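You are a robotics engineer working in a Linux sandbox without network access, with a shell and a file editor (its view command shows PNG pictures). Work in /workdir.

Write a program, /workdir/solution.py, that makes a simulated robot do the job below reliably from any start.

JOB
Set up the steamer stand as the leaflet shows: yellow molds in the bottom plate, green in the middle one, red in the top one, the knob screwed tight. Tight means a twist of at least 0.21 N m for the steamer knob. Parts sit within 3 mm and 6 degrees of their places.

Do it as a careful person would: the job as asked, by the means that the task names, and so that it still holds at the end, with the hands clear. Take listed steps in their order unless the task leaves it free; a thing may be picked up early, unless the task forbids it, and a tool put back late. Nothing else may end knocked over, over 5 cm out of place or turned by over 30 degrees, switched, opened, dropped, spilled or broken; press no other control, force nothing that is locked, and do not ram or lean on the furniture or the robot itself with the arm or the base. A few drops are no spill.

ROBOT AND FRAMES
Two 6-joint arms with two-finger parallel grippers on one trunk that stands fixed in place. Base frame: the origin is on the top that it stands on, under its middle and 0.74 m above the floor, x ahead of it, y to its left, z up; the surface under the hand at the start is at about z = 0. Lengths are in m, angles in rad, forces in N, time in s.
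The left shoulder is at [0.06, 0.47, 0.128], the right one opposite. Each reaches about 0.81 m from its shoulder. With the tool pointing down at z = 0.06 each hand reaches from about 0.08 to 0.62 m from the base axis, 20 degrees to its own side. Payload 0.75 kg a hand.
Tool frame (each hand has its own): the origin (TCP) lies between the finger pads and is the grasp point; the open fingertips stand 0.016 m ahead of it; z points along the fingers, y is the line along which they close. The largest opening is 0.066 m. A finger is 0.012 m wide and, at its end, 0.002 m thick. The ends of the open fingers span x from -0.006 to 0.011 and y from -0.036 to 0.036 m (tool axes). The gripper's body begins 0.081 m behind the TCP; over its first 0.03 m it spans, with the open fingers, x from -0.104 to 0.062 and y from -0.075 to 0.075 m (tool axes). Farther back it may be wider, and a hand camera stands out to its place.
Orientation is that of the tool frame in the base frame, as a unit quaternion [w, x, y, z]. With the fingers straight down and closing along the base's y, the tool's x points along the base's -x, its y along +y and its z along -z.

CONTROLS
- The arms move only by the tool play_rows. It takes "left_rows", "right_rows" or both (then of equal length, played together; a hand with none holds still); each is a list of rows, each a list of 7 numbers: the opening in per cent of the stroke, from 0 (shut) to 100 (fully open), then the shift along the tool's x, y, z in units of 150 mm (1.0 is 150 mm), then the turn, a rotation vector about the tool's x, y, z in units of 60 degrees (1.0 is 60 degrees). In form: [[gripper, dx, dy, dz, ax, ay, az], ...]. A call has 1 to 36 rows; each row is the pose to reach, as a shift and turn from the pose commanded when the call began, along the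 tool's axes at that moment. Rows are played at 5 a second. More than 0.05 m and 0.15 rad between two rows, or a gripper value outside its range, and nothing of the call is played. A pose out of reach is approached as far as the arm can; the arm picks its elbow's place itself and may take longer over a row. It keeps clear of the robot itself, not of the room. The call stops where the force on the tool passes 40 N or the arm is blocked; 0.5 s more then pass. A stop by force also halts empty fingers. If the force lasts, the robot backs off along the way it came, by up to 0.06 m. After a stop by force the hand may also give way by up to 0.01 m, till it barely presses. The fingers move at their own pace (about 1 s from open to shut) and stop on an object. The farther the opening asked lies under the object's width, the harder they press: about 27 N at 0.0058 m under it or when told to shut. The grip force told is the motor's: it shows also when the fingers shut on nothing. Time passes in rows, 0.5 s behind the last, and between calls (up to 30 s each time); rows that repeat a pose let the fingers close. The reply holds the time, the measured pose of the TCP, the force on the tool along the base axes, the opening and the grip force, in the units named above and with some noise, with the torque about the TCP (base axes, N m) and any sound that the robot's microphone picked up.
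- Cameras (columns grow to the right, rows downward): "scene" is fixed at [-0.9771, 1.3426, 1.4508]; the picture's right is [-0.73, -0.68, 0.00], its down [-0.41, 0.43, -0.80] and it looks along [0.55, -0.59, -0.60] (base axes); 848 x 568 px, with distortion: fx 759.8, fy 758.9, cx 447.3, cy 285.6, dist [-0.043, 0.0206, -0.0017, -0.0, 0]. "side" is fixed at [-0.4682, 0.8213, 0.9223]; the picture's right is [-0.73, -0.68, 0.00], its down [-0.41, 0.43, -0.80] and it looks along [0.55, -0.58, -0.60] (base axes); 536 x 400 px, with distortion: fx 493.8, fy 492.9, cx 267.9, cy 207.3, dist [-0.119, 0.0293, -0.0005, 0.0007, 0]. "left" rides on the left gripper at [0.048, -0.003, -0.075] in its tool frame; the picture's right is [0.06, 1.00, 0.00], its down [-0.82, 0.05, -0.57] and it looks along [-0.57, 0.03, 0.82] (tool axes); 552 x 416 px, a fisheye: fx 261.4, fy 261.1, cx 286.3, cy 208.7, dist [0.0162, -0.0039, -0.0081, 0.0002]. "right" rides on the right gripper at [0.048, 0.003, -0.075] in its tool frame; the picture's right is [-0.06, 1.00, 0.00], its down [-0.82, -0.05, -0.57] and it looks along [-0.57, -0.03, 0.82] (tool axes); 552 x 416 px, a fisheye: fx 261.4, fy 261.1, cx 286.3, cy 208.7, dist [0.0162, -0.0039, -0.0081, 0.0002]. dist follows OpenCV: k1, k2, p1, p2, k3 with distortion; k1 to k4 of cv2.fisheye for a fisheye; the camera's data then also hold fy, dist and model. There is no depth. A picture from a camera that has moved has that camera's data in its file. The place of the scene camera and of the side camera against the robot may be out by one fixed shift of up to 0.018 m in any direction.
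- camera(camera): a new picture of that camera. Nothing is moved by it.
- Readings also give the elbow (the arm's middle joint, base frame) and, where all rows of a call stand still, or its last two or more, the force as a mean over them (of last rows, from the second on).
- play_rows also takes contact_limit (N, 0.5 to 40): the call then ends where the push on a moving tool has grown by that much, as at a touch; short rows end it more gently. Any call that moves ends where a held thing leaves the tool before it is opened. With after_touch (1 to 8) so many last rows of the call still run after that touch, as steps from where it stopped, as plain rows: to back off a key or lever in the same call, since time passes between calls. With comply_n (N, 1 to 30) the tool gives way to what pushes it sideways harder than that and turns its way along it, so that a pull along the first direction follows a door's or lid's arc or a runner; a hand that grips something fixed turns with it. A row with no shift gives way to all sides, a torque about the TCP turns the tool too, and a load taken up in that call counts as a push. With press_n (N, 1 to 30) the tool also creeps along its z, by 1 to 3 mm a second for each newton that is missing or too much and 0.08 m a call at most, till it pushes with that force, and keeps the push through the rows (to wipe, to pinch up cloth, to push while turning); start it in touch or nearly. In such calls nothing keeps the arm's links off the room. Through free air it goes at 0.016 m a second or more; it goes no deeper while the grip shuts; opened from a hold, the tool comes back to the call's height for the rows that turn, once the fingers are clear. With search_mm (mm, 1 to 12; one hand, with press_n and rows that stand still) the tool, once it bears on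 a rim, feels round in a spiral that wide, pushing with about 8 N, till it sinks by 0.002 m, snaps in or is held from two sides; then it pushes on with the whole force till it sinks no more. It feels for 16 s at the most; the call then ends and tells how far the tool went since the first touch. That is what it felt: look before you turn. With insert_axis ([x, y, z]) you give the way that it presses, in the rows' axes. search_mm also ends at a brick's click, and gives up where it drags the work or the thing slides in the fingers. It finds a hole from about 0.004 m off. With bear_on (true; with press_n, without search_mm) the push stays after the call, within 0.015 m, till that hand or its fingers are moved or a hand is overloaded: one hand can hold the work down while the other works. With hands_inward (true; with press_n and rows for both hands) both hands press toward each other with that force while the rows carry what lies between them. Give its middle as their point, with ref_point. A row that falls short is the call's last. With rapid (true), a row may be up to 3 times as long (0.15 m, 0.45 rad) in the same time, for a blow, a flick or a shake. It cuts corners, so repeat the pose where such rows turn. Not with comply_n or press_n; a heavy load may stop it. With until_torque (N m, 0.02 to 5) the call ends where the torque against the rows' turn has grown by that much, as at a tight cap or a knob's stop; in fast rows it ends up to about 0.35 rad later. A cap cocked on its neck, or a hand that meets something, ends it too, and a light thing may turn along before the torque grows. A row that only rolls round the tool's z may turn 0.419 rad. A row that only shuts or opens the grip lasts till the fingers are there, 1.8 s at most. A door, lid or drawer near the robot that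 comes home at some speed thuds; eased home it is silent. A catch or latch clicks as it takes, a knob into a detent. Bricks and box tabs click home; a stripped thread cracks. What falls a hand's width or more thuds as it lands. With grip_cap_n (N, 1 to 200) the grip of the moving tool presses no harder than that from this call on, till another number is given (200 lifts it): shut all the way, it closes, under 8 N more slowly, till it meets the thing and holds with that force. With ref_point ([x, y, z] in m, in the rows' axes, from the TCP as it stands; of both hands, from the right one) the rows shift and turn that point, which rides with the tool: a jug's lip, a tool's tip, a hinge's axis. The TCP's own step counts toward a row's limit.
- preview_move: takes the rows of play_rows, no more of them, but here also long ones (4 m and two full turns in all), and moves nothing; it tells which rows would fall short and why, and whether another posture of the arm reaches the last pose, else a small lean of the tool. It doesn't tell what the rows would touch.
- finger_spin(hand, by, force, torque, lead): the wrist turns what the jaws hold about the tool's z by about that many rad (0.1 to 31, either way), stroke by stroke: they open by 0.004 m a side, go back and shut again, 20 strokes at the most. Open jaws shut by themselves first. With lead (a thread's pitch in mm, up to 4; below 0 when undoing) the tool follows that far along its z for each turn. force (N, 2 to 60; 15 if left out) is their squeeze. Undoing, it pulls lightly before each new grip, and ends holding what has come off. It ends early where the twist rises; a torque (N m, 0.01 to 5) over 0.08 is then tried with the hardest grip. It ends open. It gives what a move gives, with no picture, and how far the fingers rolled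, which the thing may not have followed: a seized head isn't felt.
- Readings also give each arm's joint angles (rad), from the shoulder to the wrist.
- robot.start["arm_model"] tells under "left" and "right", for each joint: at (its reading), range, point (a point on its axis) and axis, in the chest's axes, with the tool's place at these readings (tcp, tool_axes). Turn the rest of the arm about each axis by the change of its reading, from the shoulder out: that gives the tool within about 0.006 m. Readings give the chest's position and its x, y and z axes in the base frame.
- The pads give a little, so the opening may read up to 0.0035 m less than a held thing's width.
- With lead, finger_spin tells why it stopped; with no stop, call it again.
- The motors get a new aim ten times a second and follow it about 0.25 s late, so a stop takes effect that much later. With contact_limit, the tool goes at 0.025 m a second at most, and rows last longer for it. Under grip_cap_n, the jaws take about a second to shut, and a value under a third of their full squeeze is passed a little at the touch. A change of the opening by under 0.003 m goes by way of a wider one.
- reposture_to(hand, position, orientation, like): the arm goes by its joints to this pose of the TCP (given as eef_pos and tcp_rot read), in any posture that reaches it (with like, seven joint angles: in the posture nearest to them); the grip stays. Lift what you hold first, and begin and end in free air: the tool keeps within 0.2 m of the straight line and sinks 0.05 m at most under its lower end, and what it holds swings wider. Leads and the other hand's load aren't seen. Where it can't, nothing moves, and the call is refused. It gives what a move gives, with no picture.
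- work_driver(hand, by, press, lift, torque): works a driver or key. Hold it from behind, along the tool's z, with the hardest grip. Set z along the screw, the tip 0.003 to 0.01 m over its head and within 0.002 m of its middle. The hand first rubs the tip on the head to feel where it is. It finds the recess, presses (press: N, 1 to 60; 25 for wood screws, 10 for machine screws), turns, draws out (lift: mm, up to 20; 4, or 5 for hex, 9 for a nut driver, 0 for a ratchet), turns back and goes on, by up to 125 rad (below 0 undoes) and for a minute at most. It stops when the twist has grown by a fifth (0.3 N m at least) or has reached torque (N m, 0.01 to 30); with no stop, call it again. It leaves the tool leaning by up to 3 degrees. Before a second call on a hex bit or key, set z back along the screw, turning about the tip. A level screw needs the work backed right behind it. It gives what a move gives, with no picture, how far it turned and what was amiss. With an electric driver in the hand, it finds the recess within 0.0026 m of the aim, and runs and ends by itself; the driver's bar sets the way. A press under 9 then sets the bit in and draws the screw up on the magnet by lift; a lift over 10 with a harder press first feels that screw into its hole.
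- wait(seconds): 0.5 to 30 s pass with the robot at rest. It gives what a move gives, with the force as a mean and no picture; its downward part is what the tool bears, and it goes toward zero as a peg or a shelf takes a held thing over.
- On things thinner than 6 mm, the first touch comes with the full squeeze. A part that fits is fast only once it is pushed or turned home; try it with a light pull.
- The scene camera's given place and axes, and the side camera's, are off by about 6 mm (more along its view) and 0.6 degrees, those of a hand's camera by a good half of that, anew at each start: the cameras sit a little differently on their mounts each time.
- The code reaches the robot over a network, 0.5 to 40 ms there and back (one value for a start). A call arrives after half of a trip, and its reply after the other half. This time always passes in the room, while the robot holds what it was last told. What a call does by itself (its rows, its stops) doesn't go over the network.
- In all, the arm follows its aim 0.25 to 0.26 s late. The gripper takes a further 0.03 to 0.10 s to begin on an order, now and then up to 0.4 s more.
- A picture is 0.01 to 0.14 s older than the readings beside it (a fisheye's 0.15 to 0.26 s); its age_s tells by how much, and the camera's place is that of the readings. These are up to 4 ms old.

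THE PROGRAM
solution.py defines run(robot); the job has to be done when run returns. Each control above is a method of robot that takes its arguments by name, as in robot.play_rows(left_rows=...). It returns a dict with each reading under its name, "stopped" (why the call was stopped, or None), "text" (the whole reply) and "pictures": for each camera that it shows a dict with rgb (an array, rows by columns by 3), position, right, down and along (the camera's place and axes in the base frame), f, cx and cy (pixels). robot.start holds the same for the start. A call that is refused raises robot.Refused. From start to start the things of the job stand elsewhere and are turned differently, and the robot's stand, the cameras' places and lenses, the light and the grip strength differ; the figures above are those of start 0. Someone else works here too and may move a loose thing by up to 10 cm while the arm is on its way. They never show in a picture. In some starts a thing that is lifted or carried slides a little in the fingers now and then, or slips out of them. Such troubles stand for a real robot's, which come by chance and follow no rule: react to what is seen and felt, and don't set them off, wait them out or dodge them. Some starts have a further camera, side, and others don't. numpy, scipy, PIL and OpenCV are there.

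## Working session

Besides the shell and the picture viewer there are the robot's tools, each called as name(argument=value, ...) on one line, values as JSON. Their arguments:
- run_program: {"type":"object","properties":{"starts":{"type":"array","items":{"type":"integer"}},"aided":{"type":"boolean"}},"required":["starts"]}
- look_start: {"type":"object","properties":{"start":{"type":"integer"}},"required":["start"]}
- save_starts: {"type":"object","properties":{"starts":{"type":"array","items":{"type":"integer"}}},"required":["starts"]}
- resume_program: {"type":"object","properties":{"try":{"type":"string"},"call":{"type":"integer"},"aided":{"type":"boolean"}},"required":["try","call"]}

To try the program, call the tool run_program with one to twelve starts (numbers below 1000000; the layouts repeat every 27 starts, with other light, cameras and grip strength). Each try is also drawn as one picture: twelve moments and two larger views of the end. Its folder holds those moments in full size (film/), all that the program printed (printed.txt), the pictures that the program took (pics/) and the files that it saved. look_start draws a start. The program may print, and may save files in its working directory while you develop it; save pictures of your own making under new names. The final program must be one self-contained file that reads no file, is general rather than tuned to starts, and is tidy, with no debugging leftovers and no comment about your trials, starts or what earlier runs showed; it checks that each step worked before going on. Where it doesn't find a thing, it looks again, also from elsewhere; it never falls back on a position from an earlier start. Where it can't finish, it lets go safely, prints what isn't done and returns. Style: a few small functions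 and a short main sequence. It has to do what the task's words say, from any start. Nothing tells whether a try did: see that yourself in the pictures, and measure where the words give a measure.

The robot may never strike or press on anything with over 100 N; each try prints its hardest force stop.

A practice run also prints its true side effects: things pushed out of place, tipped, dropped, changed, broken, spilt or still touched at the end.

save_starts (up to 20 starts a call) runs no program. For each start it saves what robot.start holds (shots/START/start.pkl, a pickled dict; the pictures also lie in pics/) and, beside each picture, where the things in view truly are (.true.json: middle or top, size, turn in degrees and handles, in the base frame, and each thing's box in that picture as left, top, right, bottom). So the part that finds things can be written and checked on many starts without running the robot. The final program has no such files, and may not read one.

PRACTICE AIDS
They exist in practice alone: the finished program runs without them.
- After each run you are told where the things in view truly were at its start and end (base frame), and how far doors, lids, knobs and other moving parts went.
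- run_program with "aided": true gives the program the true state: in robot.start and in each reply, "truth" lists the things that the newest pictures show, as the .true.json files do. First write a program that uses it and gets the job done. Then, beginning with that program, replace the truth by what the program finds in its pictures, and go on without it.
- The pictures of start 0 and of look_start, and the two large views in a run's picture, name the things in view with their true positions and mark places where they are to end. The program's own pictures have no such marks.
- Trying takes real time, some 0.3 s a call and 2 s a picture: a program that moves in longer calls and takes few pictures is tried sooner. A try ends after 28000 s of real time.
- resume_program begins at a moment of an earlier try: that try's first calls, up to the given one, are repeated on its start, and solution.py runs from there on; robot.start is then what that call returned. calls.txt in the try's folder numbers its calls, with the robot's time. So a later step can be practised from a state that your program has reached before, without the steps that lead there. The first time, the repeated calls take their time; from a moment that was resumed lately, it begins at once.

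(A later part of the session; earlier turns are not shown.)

```bash
cd /workdir && ls && wc -l src/*.py dev/*.py && cat build.sh && cat src/a_geometry.py src/b_view.py
```

```text
build.sh
dev
old
pics
runs
shots
solution.py
src
start0
   96 src/a_geometry.py
  127 src/b_view.py
   97 src/c_models.py
  185 src/d_arm.py
   84 src/e_parts.py
  149 src/f_bench.py
  126 src/g_steps.py
   18 src/z_main.py
   15 dev/col.py
   15 dev/col2.py
   40 dev/exp1.py
   46 dev/exp2.py
   28 dev/exp3.py
   29 dev/exp4.py
   16 dev/exp5.py
   14 dev/exp6.py
   26 dev/exphead.py
   24 dev/geo1.py
   13 dev/geo2.py
   50 dev/geo3.py
   54 dev/geo4.py
   34 dev/kin.py
   26 dev/lay.py
   28 dev/lib.py
   13 dev/log.py
    7 dev/t1.py
   28 dev/t10.py
   14 dev/t2.py
   21 dev/t3.py
   17 dev/t4.py
   17 dev/t5.py
    8 dev/t6.py
   13 dev/t7.py
   15 dev/t8.py
   22 dev/t9.py
   19 dev/util.py
   74 dev/vis0.py
 1608 total
#!/bin/sh
cd /workdir; cat src/*.py dev/log.py $1 > solution.py; python3 -m py_compile solution.py; rm -rf __pycache__
"""Assemble the steamer stand: plate, three molds, three times over, then the knob."""
from collections import namedtuple
from functools import partial
from itertools import product

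import cv2
import numpy as np
from scipy.optimize import least_squares
from scipy.spatial.transform import Rotation

DEG = np.pi / 180
inv, norm = np.linalg.inv, np.linalg.norm


class Trouble(Exception):
    """A step did not come out as it should."""


# ---------------------------------------------------------------- poses (4 x 4 matrices)

def pose(shift=(0, 0, 0), turn=(0, 0, 0)):
    """Pose(s) from a shift and a rotation vector."""
    shift, turn = np.broadcast_arrays(np.asarray(shift, float), np.asarray(turn, float))
    T = np.zeros(shift.shape[:-1] + (4, 4))
    T[..., :3, :3] = Rotation.from_rotvec(np.array(turn)).as_matrix()
    T[..., :3, 3], T[..., 3, 3] = shift, 1
    return T


def about_z(angle):
    return pose(turn=np.multiply.outer(angle, (0, 0, 1)))


def about_y(angle):
    return pose(turn=np.multiply.outer(angle, (0, 1, 0)))


def up(height):
    return pose(np.multiply.outer(height, (0, 0, 1)))


def place(T):
    return T[..., :3, 3]


def turn_of(T):
    return Rotation.from_matrix(T[..., :3, :3]).as_rotvec()


def heading(T):
    """How far T is turned about the vertical, by its y axis."""
    return np.arctan2(-T[0, 1], T[1, 1])


def tilt(T):
    return np.arccos(np.clip(T[2, 2], -1, 1))


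def upright(T):
    """T with its z axis made vertical by the least turn."""
    axis = np.cross(T[:3, 2], (0, 0, 1))
    return pose(place(T), axis * tilt(T) / max(norm(axis), 1e-9)) @ pose(turn=turn_of(T))


def apply(T, points):
    return points @ np.swapaxes(T[..., :3, :3], -1, -2) + T[..., None, :3, 3]


def wrap(angle, period=2 * np.pi):
    return (angle + period / 2) % period - period / 2


def gap(A, B):
    """Level distance between two poses."""
    return norm(A[..., :2, 3] - B[..., :2, 3], axis=-1)


def agree(A, B, shift, lean):
    """Whether two poses lie within a distance, and their z axes within so many degrees."""
    return norm(place(A) - place(B)) < shift and tilt(inv(A) @ B) < lean * DEG


def grid(*axes):
    return np.stack(np.meshgrid(*axes, indexing="ij"), -1).reshape(-1, len(axes)).astype(float)


def spread(limit, step):
    return np.arange(-limit, limit + step / 2, step)


def sweep(x=0, y=0, z=0, rx=0, ry=0, rz=0):
    """Poses for all combinations of these shifts (mm) and turns (degrees)."""
    values = grid(x, y, z, rx, ry, rz)
    return pose(values[:, :3] / 1000, values[:, 3:] * DEG)


# ---------------------------------------------------------------- pictures
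# A model gives a part's outline as seen from an eye: rows of a point, the direction of the edge
# there, and its sort. PLAIN is any edge; the other sorts are darker or of that colour inside.

PLAIN, DARK, YELLOW, GREEN, RED = range(5)


def likeness(rgb):
    """For each pixel and each sort, how much it looks like it (over 0.5: it does). PLAIN is grey."""
    top = rgb.max(2)
    grey = rgb[(rgb.min(2) > 0.7 * top) & (top > 50) & (top < 245)]
    r, g, b = np.moveaxis(rgb / np.median(grey / grey.mean(1, keepdims=True), 0), 2, 0)
    top = np.maximum(r, g) + 10
    plain = 0.85 - abs(r - b) / top - abs(r - g) / top
    dark = np.minimum(1.25 - top / np.median(grey), plain + 0.15)
    return np.dstack([plain, dark, (np.minimum(g, 2 * r - g) - b) / top + 0.03, (g - r) / top + 0.25, (r - g) / top])


class View:
    """A hand camera's picture with the camera's pose."""

    def __init__(self, picture, camera):
        self.lens, self.camera = picture, camera
        self.rgb = cv2.GaussianBlur(picture["rgb"].astype(np.float32), (0, 0), 0.7)
        self.like = likeness(self.rgb)
        tone = 16 * np.sqrt(self.rgb + 15)
        self.slopes = [cv2.Scharr(image, -1, 1, 0) / 32 + 1j * cv2.Scharr(image, -1, 0, 1) / 32
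                       for image in (tone, np.dstack([2 * tone.max(2), -150 * self.like[..., 2:].clip(0.2, 0.8)]))]
        v, u = np.indices(self.rgb.shape[:2])
        self.open = (np.hypot(u - picture["cx"], v - picture["cy"]) < 1.05 * picture["f"]).astype(np.uint8)

    def project(self, points):
        """Pixels as complex numbers: column + i row."""
        x, y, z = np.moveaxis((points - place(self.camera)) @ self.camera[:3, :3], -1, 0).astype(np.float32)
        r = np.hypot(x, y) + 1e-9
        angle = np.arctan2(r, z)
        scale = angle * np.polyval(np.float32([*self.lens["dist"][::-1], 1]), angle ** 2) / r
        return self.lens["cx"] + self.lens["f"] * scale * x + 1j * (self.lens["cy"] + self.lens["fy"] * scale * y)

    def hide(self, *loops):
        """Leave out what lies behind a polygon in space; further loops are holes in it."""
        edges = [self.project(np.concatenate(np.linspace(loop, np.roll(loop, -1, 0), 8, axis=1))) for loop in loops]
        pixels = [np.rint(np.c_[edge.real, edge.imag]).astype(np.int32) for edge in edges]
        cv2.fillPoly(self.open, pixels, 0)
        cv2.polylines(self.open, pixels, True, 0, 5)

    @staticmethod
    def sample(image, pixels):
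        if np.iscomplexobj(image):
            return View.sample(image.real, pixels) + 1j * View.sample(image.imag, pixels)
        return cv2.remap(image, np.float32(pixels.real), np.float32(pixels.imag), cv2.INTER_LINEAR)

    def share(self, sort, points):
        """For each row of points, the share that is in sight and looks like this sort."""
        return self.sample(np.float32(self.like[..., sort] > 0.5) * self.open, self.project(points)).mean(1)

    def outline(self, model, T):
        return model(place(inv(T) @ self.camera))

    def trace(self, outline, T):
        """Pixels and unit normals of an outline at the pose(s) T."""
        pixels = self.project(apply(T, outline[:, :3]))
        along = self.project(apply(T, outline[:, :3] + 5e-4 * outline[:, 3:6])) - pixels
        return pixels, -1j * along / (abs(along) + 1e-9)

    def field(self, blur):
        """Blurred directions of the edges of each sort; the angle of PLAIN ones is doubled."""
        plain, signed = (self.slopes[0] ** 2).sum(2), self.slopes[1] * abs(self.slopes[1])
        field = np.dstack([plain, signed])
        field *= self.open[..., None] / (abs(field) + 20)
        return cv2.GaussianBlur(field.view(np.float32), (0, 0), blur).view(np.complex64)

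    def match(self, field, model, poses):
        """How well the outline follows the picture's edges at each of many like poses."""
        outline = self.outline(model, poses[len(poses) // 2])
        outline = outline[::1 + len(outline) // 100]
        sorts = outline[:, 6].astype(int)
        pixels, normals = self.trace(outline, poses)
        rows, columns = [np.rint(p).astype(int).clip(0, n - 1) for p, n in zip((pixels.imag, pixels.real), field.shape)]
        return (field[rows, columns, sorts] * np.where(sorts, normals, normals ** 2).conj()).real.mean(1)

    def edges(self, pixels, normals, sorts, reach):
        """Signed distance along each normal to the likeliest edge, and whether there is one."""
        steps, each = np.arange(-reach - 1, reach + 1.01, 0.5), np.arange(len(pixels))
        sorts = np.where((sorts == DARK) | (reach > 3), sorts, PLAIN)
        plain, signed = [self.sample(slope, pixels[:, None] + steps * normals[:, None]) * normals.conj()[:, None, None]
                         for slope in self.slopes]
        slope = np.where(sorts[:, None], signed[each, :, sorts - 1], norm(plain.real, axis=2) + 1j * norm(plain.imag, axis=2))
        across = cv2.GaussianBlur(slope.real.clip(0), (5, 1), 1)
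        before, here, after = across[:, :-2], across[:, 1:-1], across[:, 2:]
        peak = (here >= before) & (here > after) & (here > 2 * abs(slope.imag[:, 1:-1])) & (here > 2.5)
        pick = each, (peak * np.sqrt(here) * np.exp(-(steps[1:-1] / reach) ** 2)).argmax(1)
        fine = 0.25 * (before - after) / np.minimum(before - 2 * here + after, -1e-6)
        return (steps[1:-1] + fine)[pick], peak.any(1)

    def compare(self, model, T, nudged, reach):
        """For each outline point: how it moves with the nudges, how far off its edge is, whether
        there is one, and whether it is in sight."""
        outline = self.outline(model, T)
        pixels, normals = self.trace(outline, T)
        motion = ((self.project(apply(nudged, outline[:, :3])) - pixels) * normals.conj()).real.T
        miss, found = self.edges(pixels, normals, outline[:, 6].astype(int), reach)
        return motion, miss, found, self.sample(self.open, pixels[None])[0] > 0


def best(views, model, poses, blur=1.5):
    """The pose at which the model's outline matches the pictures best."""
    return poses[sum(view.match(view.field(blur), model, poses) for view in views).argmax()]


def fit(views, model, T, shift=0.01, turn=0.1, reaches=(6, 4, 3, 2, 2)):
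    """Refine a pose that is known to about shift and turn (own axes). Also gives the share of the
    outline in sight that lies on edges."""
    prior = 1 / np.r_[np.broadcast_to(shift, 3), np.broadcast_to(turn, 3)] ** 2
    x, nudge = np.zeros(6), 2e-4
    for reach in reaches:
        poses = T @ pose(*np.hsplit(x + nudge * np.eye(7, 6, -1), 2))
        motion, miss, found, seen = map(np.concatenate, zip(*[v.compare(model, poses[0], poses[1:], reach) for v in views]))
        J = motion / nudge
        for scale in reach * np.array([1, 0.5, 0.25, 0.25, 0.25]):
            weight = (seen & found) / (1 + (miss / scale) ** 2) / (reach / 2) ** 2
            step = np.linalg.solve((J.T * weight) @ J + np.diag(prior), J.T @ (weight * miss) - prior * x)
            x, miss = x + step, miss - J @ step
    support = (seen & found & (abs(miss) < 0.8)).sum() / max(seen.sum(), 0.4 * len(seen))
    return T @ pose(x[:3], x[3:]), support
```

```bash
cd /workdir && cat src/c_models.py src/d_arm.py
```

```text
# ---------------------------------------------------------------- the parts' shapes

ROD, COLLAR, TIER = 0.181, 0.03, 0.045                  # heights of the rod, the collar and a plate with its hub
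HOLES = about_z(np.array([0, 120, 240]) * DEG) @ pose((0.04, 0, 0))
MOLD = np.array([(11.5, -14), (16, -9), (18.2, -0.5), (21.8, 0), (21.8, 13)]) / 1000    # radius and height
KNOB = np.array([(8, -28), (8, -7.5), (15.2, -7), (15.2, 4), (12.5, 7)]) / 1000
FINGER = np.array([(16.8, 19.5, -25), (8.5, 2.2, 16), (8.5, 0, 16), (-1.3, 0, 16), (-16.1, 4.1, -25),
                   (-32, 8, -70), (30, 8, -85), (42, 45, -60), (33, 30, -42), (19, 24, -36)]) / 1000


def ring(radius, z, count, centre=(0, 0), lobes=0):
    way = np.exp(1j * np.linspace(0, 2 * np.pi, count, endpoint=False))
    edge = complex(*centre) + way * (radius + lobes * (way ** 8).real)
    along = way * (1j - 8 * lobes / radius * (way ** 8).imag)
    return np.c_[edge.real, edge.imag, np.full(count, z), along.real, along.imag, np.zeros((count, 2))]


def line(start, end, count):
    way = np.subtract(end, start)
    return np.c_[start + np.linspace(0.1, 0.9, count)[:, None] * way, np.tile([*way / norm(way), PLAIN], (count, 1))]


def flanks(radius, low, high, eye, count):
    """The two sides of a cylinder."""
    toward, half = np.arctan2(eye[1], eye[0]), np.arccos(min(1, radius / norm(eye[:2])))
    sides = [radius * np.array([np.cos(a), np.sin(a)]) for a in (toward - half, toward + half)]
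    return np.vstack([line((*side, low), (*side, high), count) for side in sides])


def facing(circle, eye):
    """Which points of a ring lie on the side toward the eye."""
    return (np.cross(circle[:, 3:6], (0, 0, 1)) * (eye - circle[:, :3])).sum(1) > 0


def passing(outline, eye, profile):
    """The outline's points whose lines of sight miss a body of this profile."""
    z = np.r_[profile[:, 1], np.linspace(*profile[[0, -1], 1], 28)][:, None, None]
    way = eye - outline[:, :3]
    distance = norm(outline[:, :2] + way[:, :2] * (z - outline[:, 2:3]) / way[:, 2:], axis=2)
    return (distance > np.interp(z[:, 0], profile[:, 1], profile[:, 0]) - 0.0001).all(0)


def enclosing(outline, eye, z, sort):
    """The outline as the border, of this sort, round the point at height z on the axis."""
    outward = (np.cross(outline[:, 3:6], outline[:, :3] - eye) * (outline[:, :3] - (0, 0, z))).sum(1)
    return np.c_[outline[:, :3], outline[:, 3:6] * np.sign(outward)[:, None], np.full(len(outline), sort)]


def finger_corners(opening):
    return [(FINGER + (0, opening / 2, 0)) * (1, side, 1) for side in (1, -1)]


def finger_outline(opening, eye):
    return np.vstack([line(c[i], c[i + 1], count) for c in finger_corners(opening)
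                      for i, count in ((0, 25), (2, 8), (3, 25))])


def plate_outline(eye):
    """Origin in the middle of the upper face, x toward one of the large holes."""
    parts = [ring(0.066, 0, 90)]
    for hole in HOLES[:, :2, 3]:
        parts += [ring(0.0191, 0, 36, hole)] + [ring(0.0025, 0, 8, -k * hole) for k in (0.7, 1.05, 1.4)]
    face = np.vstack(parts)
    return np.vstack([face[passing(face, eye, grid(0.01, (0, 0.042)))], ring(0.0041, 0.042, 20)])


def deck(plates):
    """Height of the upper face of the topmost of so many plates."""
    return COLLAR + plates * TIER - 0.042


def stand_outline(plates, eye):
    """The rod, with the foot or the topmost plate. Origin under the middle of the foot."""
    hub = COLLAR + plates * TIER
    marks, tip = ring(0.0038, ROD - 0.02, 16 * (plates < 3)), ring(0.0027, ROD, 16)
    if plates:
        base = plate_outline(eye - (0, 0, deck(plates))) + (0, 0, deck(plates), 0, 0, 0, 0)
    else:
        base, marks = ring(0.058, 0.004, 96), np.vstack([marks, ring(0.0096, 0.005, 24), ring(0.0096, hub, 24)])
    return np.vstack([base, marks[facing(marks, eye)], tip[~facing(tip, eye)], flanks(0.0039, hub, ROD, eye, 36 - 9 * plates),
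                      flanks(0.009 if plates else 0.0096, hub - 0.027, hub, eye, 8)])


def mold_outline(colour, eye):
    """Origin in the middle of the shoulder that rests on the plate."""
    body = np.vstack([ring(r, z, 24 if z > 0 else 48) for r, z in MOLD] + [flanks(0.0218, 0, 0.013, eye, 5)])
    mouth = ring(0.0198, 0.013, 48)
    return np.vstack([enclosing(body[passing(body, eye, MOLD)], eye, 0.003, colour), enclosing(mouth, eye, 0.013, DARK)])


def knob_outline(eye):
    """Origin in the middle of the head, x toward one of the eight lobes."""
    smooth, lobed = [np.vstack([ring(r, z, int(r * 4300), lobes=depth * (r > 0.01)) for r, z in KNOB]
                               + [flanks(0.008, -0.028, -0.007, eye, 8)]) for depth in (0, 0.0008)]
    return enclosing(lobed[passing(smooth, eye, KNOB)], eye, 0, DARK)


# ---------------------------------------------------------------- arms

UPPER_ARM, FOREARM, HAND, ELBOW_BEND = 0.30585, 0.3, 0.19974, 0.196
JOINT_LOW = np.array([-3.0, -1.6, 0.33, -2.0, 0.25, -3.0])
JOINT_HIGH = np.array([3.0, 1.2, 2.95, 2.0, 2.15, 3.0])
SAG = np.array([0, 12, 10, 0, 1, 0]) / 1000             # rad by which the joints rest past their command
FRICTION = np.array([4.5, 8.5, 8.5, 3.5, 3, 5]) / 1000  # rad by which they trail it
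STROKE = 0.066
PAD = np.array([0.004, 0, 0.010])                       # middle of the pads, tool axes
FOREARM_BALLS = grid(0, 0, np.arange(-0.2, 0, 0.04), 0.033)


def grip_pose(side, lean):
    """Tool pose with the pads at the origin, the camera toward the bearing `side`, and the hand
    leaning away from that side by `lean` (degrees)."""
    return about_z(np.add(side, 180) * DEG) @ about_y(np.add(lean, 180) * DEG) @ pose(-PAD)


def hand_balls(opening):
    """Balls (x, y, z, radius) that fill the hand, tool axes."""
    finger = [(1, 1, 13, 3), (7, 1, 13, 3), (-3, 5, 0, 4), (8, 5, 0, 4), (-5, 8, -12, 6), (8, 8, -12, 6),
              (-8, 12, -26, 8), (9, 12, -26, 8), *product((-14, 3, 20), [17], (-46, -66), [12])]
    fingers = [(np.array(finger) + (0, 500 * opening, 0, 0)) * (1, side, 1, 1) for side in (1, -1)]
    rail = grid((-14, 14), range(-60, 61, 20), -97, 16)
    cameras = grid(46, 0, (-82, -100), 16), grid((-88, -65, -42), (-10, 10), -120, 20)
    return np.vstack([*fingers, rail, *cameras, grid(0, 0, (-135, -170, -205), 36)]) / 1000


def clearance(balls, poses, posts):
    """Least gap from balls, at each of the poses, to upright cylinders (x, y, radius, top), in units
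    of a comfortable margin, which is wider for the larger balls."""
    points = apply(poses, balls[:, :3])[..., None, :]
    aside = np.hypot(points[..., 0] - posts[:, 0], points[..., 1] - posts[:, 1]) - posts[:, 2]
    above = points[..., 2] - posts[:, 3]
    distance = np.hypot(aside.clip(0), above.clip(0)) + np.maximum(aside, above).clip(max=0)
    return ((distance.min(-1) - balls[:, 3]) / (0.001 + 0.6 * balls[:, 3])).min(-1)


def straight(start, end, step):
    """Poses on the straight way between two."""
    shift, turn = place(end) - place(start), turn_of(inv(start) @ end)
    shares = np.linspace(0, 1, int(max(norm(shift) / step, norm(turn) / 0.1)) + 2)[1:, None]
    return pose(shares * shift) @ start @ pose(turn=shares * turn)


class Arm:
    """One arm, steered so that the joints' sag and friction are made up for."""

    def __init__(self, robot, name):
        self.robot, self.name = robot, name
        self.shoulder = np.add(robot.start["chest position"], robot.start["arm_model"][name]["point"][1])
        self.offsets = np.zeros(6)                      # true joint angles less their readings
        self.read(robot.start)
        camera = robot.start["pictures"][name]
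        axes = np.transpose([camera[key] for key in ("right", "down", "along")])
        self.given_mount = self.mount = inv(self.tool) @ pose(camera["position"], turn_of(axes))
        self.command, self.grip, self.sag = self.tool, STROKE, SAG.copy()
        self.adrift = True                              # the commanded pose is known only roughly
        self.load, self.held = None, None               # the part in the fingers and its pose in tool axes

    def read(self, reply):
        turn = Rotation.from_quat(np.roll(reply[self.name + "_tcp_rot"], -1)).as_rotvec()
        self.angles = self.joints(pose(reply[self.name + "_eef_pos"], turn))
        self.opening, self.reply = reply[self.name + "_opening"], reply

    @property
    def tool(self):
        return self.forward(self.angles + self.offsets)

    def wrist(self, q):
        elbow = pose(self.shoulder) @ about_z(q.T[0]) @ about_y(q.T[1] + ELBOW_BEND) @ up(UPPER_ARM)
        return elbow @ about_y(q.T[2] - ELBOW_BEND) @ up(FOREARM)

    def forward(self, q):
        return self.wrist(q) @ about_z(q.T[3]) @ about_y(q.T[4]) @ about_z(q.T[5]) @ up(HAND)

    def joints(self, T):
        x, y, z = (place(T @ up(-HAND)) - self.shoulder).T
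        span = np.sqrt(x * x + y * y + z * z)
        bend = np.arccos(np.clip((span ** 2 - UPPER_ARM ** 2 - FOREARM ** 2) / (2 * UPPER_ARM * FOREARM), -1, 1))
        raised = np.arccos(z / span) - np.arctan2(FOREARM * np.sin(bend), UPPER_ARM + FOREARM * np.cos(bend))
        W = (inv(about_z(np.arctan2(y, x)) @ about_y(raised + bend)) @ T).T
        return np.array([np.arctan2(y, x), raised - ELBOW_BEND, bend + ELBOW_BEND, np.arctan2(W[2, 1], W[2, 0]),
                         np.arccos(W[2, 2].clip(-1, 1)), np.arctan2(W[1, 2], -W[0, 2])]).T

    def room(self, q, balls, posts):
        return np.minimum(clearance(balls, self.forward(q), posts), clearance(FOREARM_BALLS, self.wrist(q), posts))

    def rate(self, poses, opening, posts, rise):
        """How good tool poses are that must also be reached higher by `rise`; under 0 is impossible."""
        q = self.joints(poses)
        both = np.array([q, self.joints(up(rise) @ poses)])
        slack = np.minimum(both - JOINT_LOW, JOINT_HIGH - both).min((0, 2))
        ease = np.minimum(slack / 0.3, self.room(q, hand_balls(opening), posts))
        return np.tanh(1.5 * ease) * (1 - 0.03 * abs(q[:, 5]) - 0.03 * abs(q[:, 3]) - 0.5 * abs(poses[:, 2, 1]))

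    def play(self, commands, **options):
        for i in range(0, len(commands), 36):
            steps = inv(self.command) @ commands[i:i + 36]
            rows = np.c_[np.full(len(steps), 100 * self.grip / STROKE).clip(0, 100),
                         place(steps) / 0.15, turn_of(steps) / (60 * DEG)]
            self.read(self.robot.play_rows(**{self.name + "_rows": rows.tolist()}, **options))
            self.command = commands[i:i + 36][-1]
            if self.reply["stopped"]:
                self.command, self.adrift = self.forward(self.angles), True
                raise Trouble(f"the {self.name} arm stopped: {self.reply['stopped']}")

    def anchor(self):
        """In free air: command the present pose outright, so that it is known again."""
        turn = np.roll(Rotation.from_rotvec(turn_of(self.command)).as_quat(), 1)
        self.read(self.robot.reposture_to(hand=self.name, position=place(self.command).tolist(),
                                          orientation=turn.tolist()))
        self.adrift, self.sag = False, SAG.copy()

    def follow(self, q, **options):
        way = np.tanh(np.diff([self.joints(self.tool), *q], axis=0) * len(q) / 0.002)
        commands = np.vstack([self.joints(self.command), q - self.offsets - self.sag + FRICTION * way])
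        self.play(self.forward(np.vstack([commands[:2].mean(0), commands[1:], commands[-1]])), **options)

    def move(self, goal, step=0.008, **options):
        self.follow(self.joints(straight(self.tool, goal, step)).clip(JOINT_LOW, JOINT_HIGH), **options)

    def settle(self, goal, within=0.001):
        """Move in free air, and correct until the readings agree."""
        for _ in range(6):
            self.move(goal)
            miss = norm(place(goal) - place(self.tool))
            if miss > 0.007:
                raise Trouble(f"the {self.name} hand met something")
            self.sag += 0.3 * (self.joints(self.tool) - self.joints(goal)).clip(-0.01, 0.01)
            if miss < within:
                return

    def sink(self, start, depths):
        """Go down under a pose step by step; tells whether nothing held the hand up."""
        for goal in up(-np.array(depths)) @ start:
            self.move(goal, 0.004)
            if self.tool[2, 3] - goal[2, 3] > 0.003:
                return False
        return True

    def route(self, goal, height):
        """Joint angles for going up to a height, across, and down to the goal."""
        ends = [up(np.linspace(0, max(0, height - T[2, 3]), 8)) @ T for T in (self.tool, goal)]
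        rise, fall = [self.joints(T).clip(JOINT_LOW, JOINT_HIGH) for T in ends]
        q = np.vstack([rise, np.linspace(rise[-1], fall[-1], 30), fall[::-1]])
        steps = inv(self.forward(q[:-1])) @ self.forward(q[1:])
        rows = np.cumsum([0, *np.maximum(norm(place(steps), axis=1) / 0.02, norm(turn_of(steps), axis=1) / 0.11)])
        return np.transpose([np.interp(np.linspace(0, rows[-1], int(rows[-1]) + 2), rows, angle) for angle in q.T])

    def travel(self, goal, posts):
        """Go to a pose by the lowest way that is clear."""
        balls = hand_balls(self.opening)
        if self.load:
            shape = self.load.kind.balls
            balls = np.vstack([balls, np.c_[apply(self.held, shape[:, :3]), shape[:, 3]]])
        routes = [self.route(goal, height) for height in np.arange(0.03, 0.3, 0.02)]
        rooms = [self.room(q, balls, posts) for q in routes]
        choice = np.argmin([((1.5 - room).clip(0) ** 2).sum() + 0.1 * i for i, room in enumerate(rooms)])
        if rooms[choice].min() < min(0, rooms[choice][0] - 0.5):
            raise Trouble(f"the {self.name} arm has no clear way")
        self.follow(routes[choice][1:])

    def set_grip(self, opening, **options):
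        self.grip = opening
        self.play(np.array([self.command] * 2), **options)

    def picture(self):
        return self.robot.camera(camera=self.name)["pictures"][self.name]

    def look(self):
        view = View(self.picture(), self.tool @ self.mount)
        for corners in finger_corners(self.opening):
            view.hide(apply(self.tool, corners))
        return view

    def calibrate(self):
        """Find where the camera truly sits, from the fingertips in its picture."""
        views, model = [View(self.picture(), self.given_mount)], partial(finger_outline, self.opening)
        rough = best(views, model, sweep(spread(8, 1), spread(8, 1), spread(16, 2)))
        fingers, support = fit(views, model, rough, 0.005, 0.004, (4, 3, 2, 2))
        self.mount = inv(fingers) @ self.given_mount
        return support > 0.7
```

```bash
cd /workdir && cat src/e_parts.py src/f_bench.py
```

```text
# ---------------------------------------------------------------- finding the parts

def attitudes(tilts, step, turns=0):
    """A part tipped by each of the tilts toward bearings about `step` apart, and turned (degrees)."""
    tipped = [pose(turn=t * DEG * ring(1, 0, 1 + int(360 * np.sin(t * DEG) / step))[:, :3]) for t in tilts]
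    return (np.concatenate(tipped)[:, None] @ sweep(rz=turns)).reshape(-1, 4, 4)


def grips(height, sides, leans):
    return up(height) @ grip_pose(*grid(sides, leans).T)


def beads(radius, z, size):
    return np.c_[ring(radius - size, z, 10)[:, :3], np.full(10, size)]


Kind = namedtuple("Kind", "name count model colour rest attitudes posts balls width grips period enough")
FOOT = Kind("foot", 1, partial(stand_outline, 0), PLAIN, 0, attitudes(np.arange(0, 8, 1.5), 1.5), [(0.058, 0.005), (0.01, COLLAR), (0.004, ROD)],
            beads(0.058, 0.003, 0.003), 0.008, grips(0.15, 0, (-30, -40)), 10, 0.5)
PLATE = Kind("plate", 3, plate_outline, PLAIN, 0.011, attitudes((0, 8), 8, wrap(np.arange(0, 120, 6), 120)), [(0.066, 0), (0.009, 0.042)],
             np.vstack([beads(r, 0.004, 0.012) for r in (0.066, 0.046, 0.024)]), 0.018,
             grips(0.026, spread(15, 7.5), (-35, -40)), 120, 0.55)
CAP = Kind("knob", 1, knob_outline, DARK, 0.036, attitudes((0, 95), 15, wrap(np.arange(0, 45, 9), 45)), [(0.016, 0.007)],
           grid(0, 0, (-0.02, 0), 0.012), 0.031, grips(-0.001, 22.5, (-25, -30, -35)), 45, 0.6)
MOLDS = [Kind(name + " mold", 3, partial(mold_outline, colour), colour, 0.022, attitudes(range(0, 181, 15), 17), [(0.022, 0.013)],
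              beads(0.02, -0.005, 0.009), 0.042, grips(0.0085, 0, range(-70, 46, 5)), 10, 0.35)
         for name, colour in (("yellow", YELLOW), ("green", GREEN), ("red", RED))]

Part = namedtuple("Part", "kind pose support")


def locate(view, kind, guess):
    """The part that lies, in any attitude, within a few millimetres of a place."""
    scale = max(1, 0.25 / norm(place(guess) - place(view.camera)))
    field = view.field(1.5 * scale)
    trials = guess @ sweep(spread(8, 2), spread(8, 2), spread(6, 6)) @ kind.attitudes[:, None]
    scores = np.array([view.match(field, kind.model, poses) for poses in trials]) + 0.05 * kind.attitudes[:, 2:3, 2]
    reaches = np.rint([4 * scale, 3 * scale, 2 * scale, 3, 2, 2])
    parts = [Part(kind, *fit([view], kind.model, trials[i, scores[i].argmax()], 0.005, 0.2, reaches))
             for i in {0, *np.argsort(-scores.max(1))[:8]}]
    return max(parts, key=lambda part: part.support - 0.12 * np.sqrt(tilt(inv(guess) @ part.pose)))


def spot(view, kind, places):
    """The parts of one kind that the picture shows at any of these places."""
    radius = kind.posts[0][0]
    if kind.colour:
        disc, halo = [np.vstack([ring(k * radius, 0, 12)[:, :3] for k in sizes]) for sizes in ((0.5, 0.75, 0.95), [1.5])]
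        scores = view.share(kind.colour, apply(places, disc)) - view.share(kind.colour, apply(places, halo)) / 2 - 0.5
    else:
        scores = view.match(view.field(2), lambda eye: ring(radius, 0.002, 48), places) - 0.3
    parts = []
    for _ in range(kind.count + 3):
        if scores.max() > 0:
            guess = places[scores.argmax()]
            parts.append(locate(view, kind, guess))
            scores[gap(places, guess) < min(1.5 * radius, 0.04)] = 0
    return [part for part in parts if part.support > kind.enough]


def cover(view, kind, T):
    """Leave out of a picture what a part hides."""
    if kind is PLATE:
        view.hide(*[apply(T, ring(r, 0, 24, centre)[:, :3]) for r, centre in [(0.066, (0, 0)), *product([0.018], HOLES[:, :2, 3])]])
    profile = grid(0.009, (0, 0.042)) if kind is PLATE else KNOB if kind is CAP else MOLD
    for z in np.linspace(*profile[[0, -1], 1], 15):
        view.hide(apply(T, ring(np.interp(z, profile[:, 1], profile[:, 0]), z, 16)[:, :3]))


def look_in_hand(arm):
    """Find how the load sits in the fingers now. Gives the picture, less what the load hides."""
    view, kind = arm.look(), arm.load.kind
    slides = arm.tool @ pose(PAD) @ sweep(spread(8, 1), spread(2, 1), spread(8, 2), 0, spread(18, 3)) @ pose(-PAD) @ arm.held
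    fits = [fit([view], kind.model, T, 0.004, 0.1, (10, 8, 6, 4, 3, 2, 2))
            for T in (arm.tool @ arm.held, best([view], kind.model, slides, 3))]
    T, support = fits[int(fits[1][1] > fits[0][1] + 0.05)]
    trace('in hand', kind.name, fmt(inv(arm.tool @ arm.held) @ T), [round(f[1], 2) for f in fits], arm.opening)
    if support < 0.3 or abs(arm.opening - kind.width) > 0.006:
        raise Trouble(f"the {kind.name} does not sit well in the fingers")
    arm.held = inv(arm.tool) @ T
    cover(view, kind, T)
    return view


# ---------------------------------------------------------------- the bench and what lies on it

FIXTURES = [(0, 0, 9, 0.01), (0, 0, 0.057, 0.12), (0, 0, 0.035, 2)]     # the table with its boards, the trunk
LOOKOUTS = [(0.21, 0.32, 180), (0.36, 0.3, 180), (0.3, 0.12, 160), (0.19, 0.14, 150), (0.32, 0.46, 200)]
HOVER = 0.035


class Bench:
    """Both arms, and what is known of the parts."""

    def __init__(self, robot):
        self.arms = self.left, self.right = Arm(robot, "left"), Arm(robot, "right")
        self.loose, self.fitted = [], []                # fitted parts have their poses in the stand's axes
        self.stand = None

    def count(self, kind):
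        return sum(part.kind is kind for part in self.fitted)

    def posts(self, arm, ahead):
        """Obstacles as upright cylinders. Past `ahead` room is left for the leaflet, which leans back."""
        things = [(part.kind, part.pose) for part in self.loose]
        things += [(part.kind, self.stand @ part.pose) for part in self.fitted]
        posts = [(*T[:2, 3], radius, T[2, 3] + top * abs(T[2, 2]) + radius * np.sin(tilt(T)))
                 for kind, T in things for radius, top in kind.posts]
        posts += [(*other.shoulder[:2], 0.1, 0.15) for other in self.arms]
        posts += [(*other.tool[:2, 3], 0.1, 2) for other in self.arms if other is not arm]
        posts += [(9 + max(0.43, ahead) + z / 2, 0, 9, z + 0.02) for z in np.arange(0, 0.25, 0.03)]
        return np.array(FIXTURES + posts)

    def go(self, arm, goal):
        margin = 0.09 if arm.load and arm.load.kind is PLATE else 0.04
        arm.travel(goal, self.posts(arm, max(arm.tool[0, 3], goal[0, 3]) + margin))

    def lookout(self, arm, number=0):
        """Go high over the arm's own side of the bench. At the first place it is out of the other's way."""
        x, y, side = np.multiply(LOOKOUTS[number], (1, *[np.sign(arm.shoulder[1])] * 2))
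        goal = pose((x, y, 0.235)) @ grip_pose(side, 0)
        if not agree(arm.tool, goal, 0.01, 5):
            self.go(arm, goal)

    def use(self, arm):
        self.lookout(self.right if arm is self.left else self.left)
        return arm

    def forget(self, part):
        self.loose = [old for old in self.loose if old.kind is not part.kind or gap(old.pose, part.pose) > 0.03]

    def note(self, view, kind, places=None):
        """Enter the loose parts of a kind that a picture shows."""
        if places is None:
            places = up(kind.rest) @ sweep(range(40, 540, 4), spread(320, 4) + 1000 * view.camera[1, 3])
        parts = [part for part in spot(view, kind, places)
                 if not any(old.kind is kind and gap(self.stand @ old.pose, part.pose) < 0.03 for old in self.fitted)]
        for part in parts:
            self.forget(part)
            self.loose.append(part)
            trace('seen', kind.name, fmt(part.pose), round(part.support, 2))
        return parts

    def survey(self, arm, kinds):
        views = []
        for number in (1, 0):
            self.lookout(arm, number)
            views.append(arm.look())
            for kind in kinds:
                self.note(views[-1], kind)
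        return views

    def find(self, kind):
        """A loose part of this kind, looked for from more places if none is known."""
        arms = self.arms[::-1] if kind.colour else self.arms
        for arm, number in product(arms, range(len(LOOKOUTS))):
            if not any(part.kind is kind for part in self.loose):
                self.lookout(self.use(arm), number)
                self.note(arm.look(), kind)
        parts = [part for part in self.loose if part.kind is kind]
        if not parts:
            raise Trouble(f"no {kind.name} is to be seen")
        return min(parts, key=lambda part: abs(part.pose[1, 3]) + tilt(part.pose) / 2)

    def look_again(self, arm, part):
        """The part where it lies now, seen from close by."""
        view = arm.look()
        self.forget(part)
        now = locate(view, part.kind, part.pose)
        trace('again', part.kind.name, fmt(now.pose), round(now.support, 2))
        if now.support > max(0.5, part.kind.enough):
            self.loose.append(now)
            return now
        near = self.note(view, part.kind, pose((*part.pose[:2, 3], part.kind.rest)) @ sweep(spread(120, 3), spread(120, 3)))
        if not near:
            raise Trouble(f"the {part.kind.name} is no longer there")
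        return min(near, key=lambda other: gap(other.pose, part.pose))

    def sight_stand(self, views, reach=12):
        """Bring the stand's pose up to date."""
        model = partial(stand_outline, self.count(PLATE))
        for view, part in product(views, self.fitted):
            if part.kind.colour and part.pose[2, 3] > deck(self.count(PLATE)) - 0.01:
                cover(view, part.kind, self.stand @ part.pose)
        level = pose((*self.stand[:2, 3], 0), (0, 0, heading(self.stand)))
        turns = spread(6, 1.5) if self.count(PLATE) else 0
        rough = best(views, model, level @ sweep(spread(reach, 1), spread(reach, 1), spread(2, 2), rz=turns), 2.5)
        T, support = fit(views, model, rough, 0.003, (0.005, 0.005, 0.05))
        trace('stand', fmt(T), round(support, 2), 'tip', (place(T @ up(ROD)) * 1000).round(1))
        if support < 0.4:
            raise Trouble("the stand is not where it was")
        self.stand = T


def sightings(bench, arm, foot):
    """Joint readings, and the foot's pose in tool axes, from unlike postures."""
    sides, leans = grid(range(0, 360, 15), (-30, -10, 10)).T
    poses = pose((*foot[:2, 3], 0.225)) @ about_z(sides * DEG) @ pose((0.07, 0, 0)) @ grip_pose(0, leans)
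    poses = poses[arm.rate(poses, STROKE, bench.posts(arm, foot[0, 3] + 0.07), 0.01) > 0.8]
    q, found = arm.joints(poses) * (1, 1, 1, 2, 1, 0.3), []
    unlike = 9 - abs(q[:, 5])
    for _ in range(min(7, len(poses))):
        choice = unlike.argmax()
        unlike = np.minimum(unlike, norm(q - q[choice], axis=1))
        bench.go(arm, poses[choice])
        seen = spot(arm.look(), FOOT, pose((*foot[:2, 3], 0)) @ sweep(spread(80, 4), spread(80, 4)))
        found += [(arm.angles, inv(arm.tool) @ part.pose) for part in sorted(seen, key=lambda part: part.support)[-1:]]
    if len(found) < 3:
        raise Trouble(f"the {arm.name} camera does not see the foot well")
    return found


def true_up(bench):
    """Find the joints' zero errors: with them the foot stands level and at one place in every picture."""
    foot = bench.find(FOOT)
    seen = [sightings(bench, bench.use(arm), foot.pose) for arm in bench.arms]

    def misfit(x):
        terms = []
        for arm, offsets, pairs in zip(bench.arms, (x[:6], x[6:12]), seen):
            q, feet = map(np.array, zip(*pairs))
            feet = arm.forward(q + offsets) @ feet
            drift = place(arm.forward(q + offsets) - arm.forward(q)).mean(0)
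            terms += [(place(feet) - (*x[12:], 0)) / (0.001, 0.001, 0.002), feet[:, :2, 2] / 0.006,
                      drift / 0.006, offsets / (0.04, 0.03, 0.03, 0.1, 0.06, 0.04)]
        return np.concatenate([term.ravel() for term in terms])

    result = least_squares(misfit, np.r_[np.zeros(12), foot.pose[:2, 3]], loss="soft_l1")
    bench.left.offsets, bench.right.offsets, middle = np.split(result.x, (6, 12))
    trace('offsets', (result.x[:12] / DEG).round(1), middle, [len(s) for s in seen], np.sqrt((result.fun ** 2).mean()).round(2))
    bench.loose = [foot._replace(pose=pose((*middle, 0)))]
```

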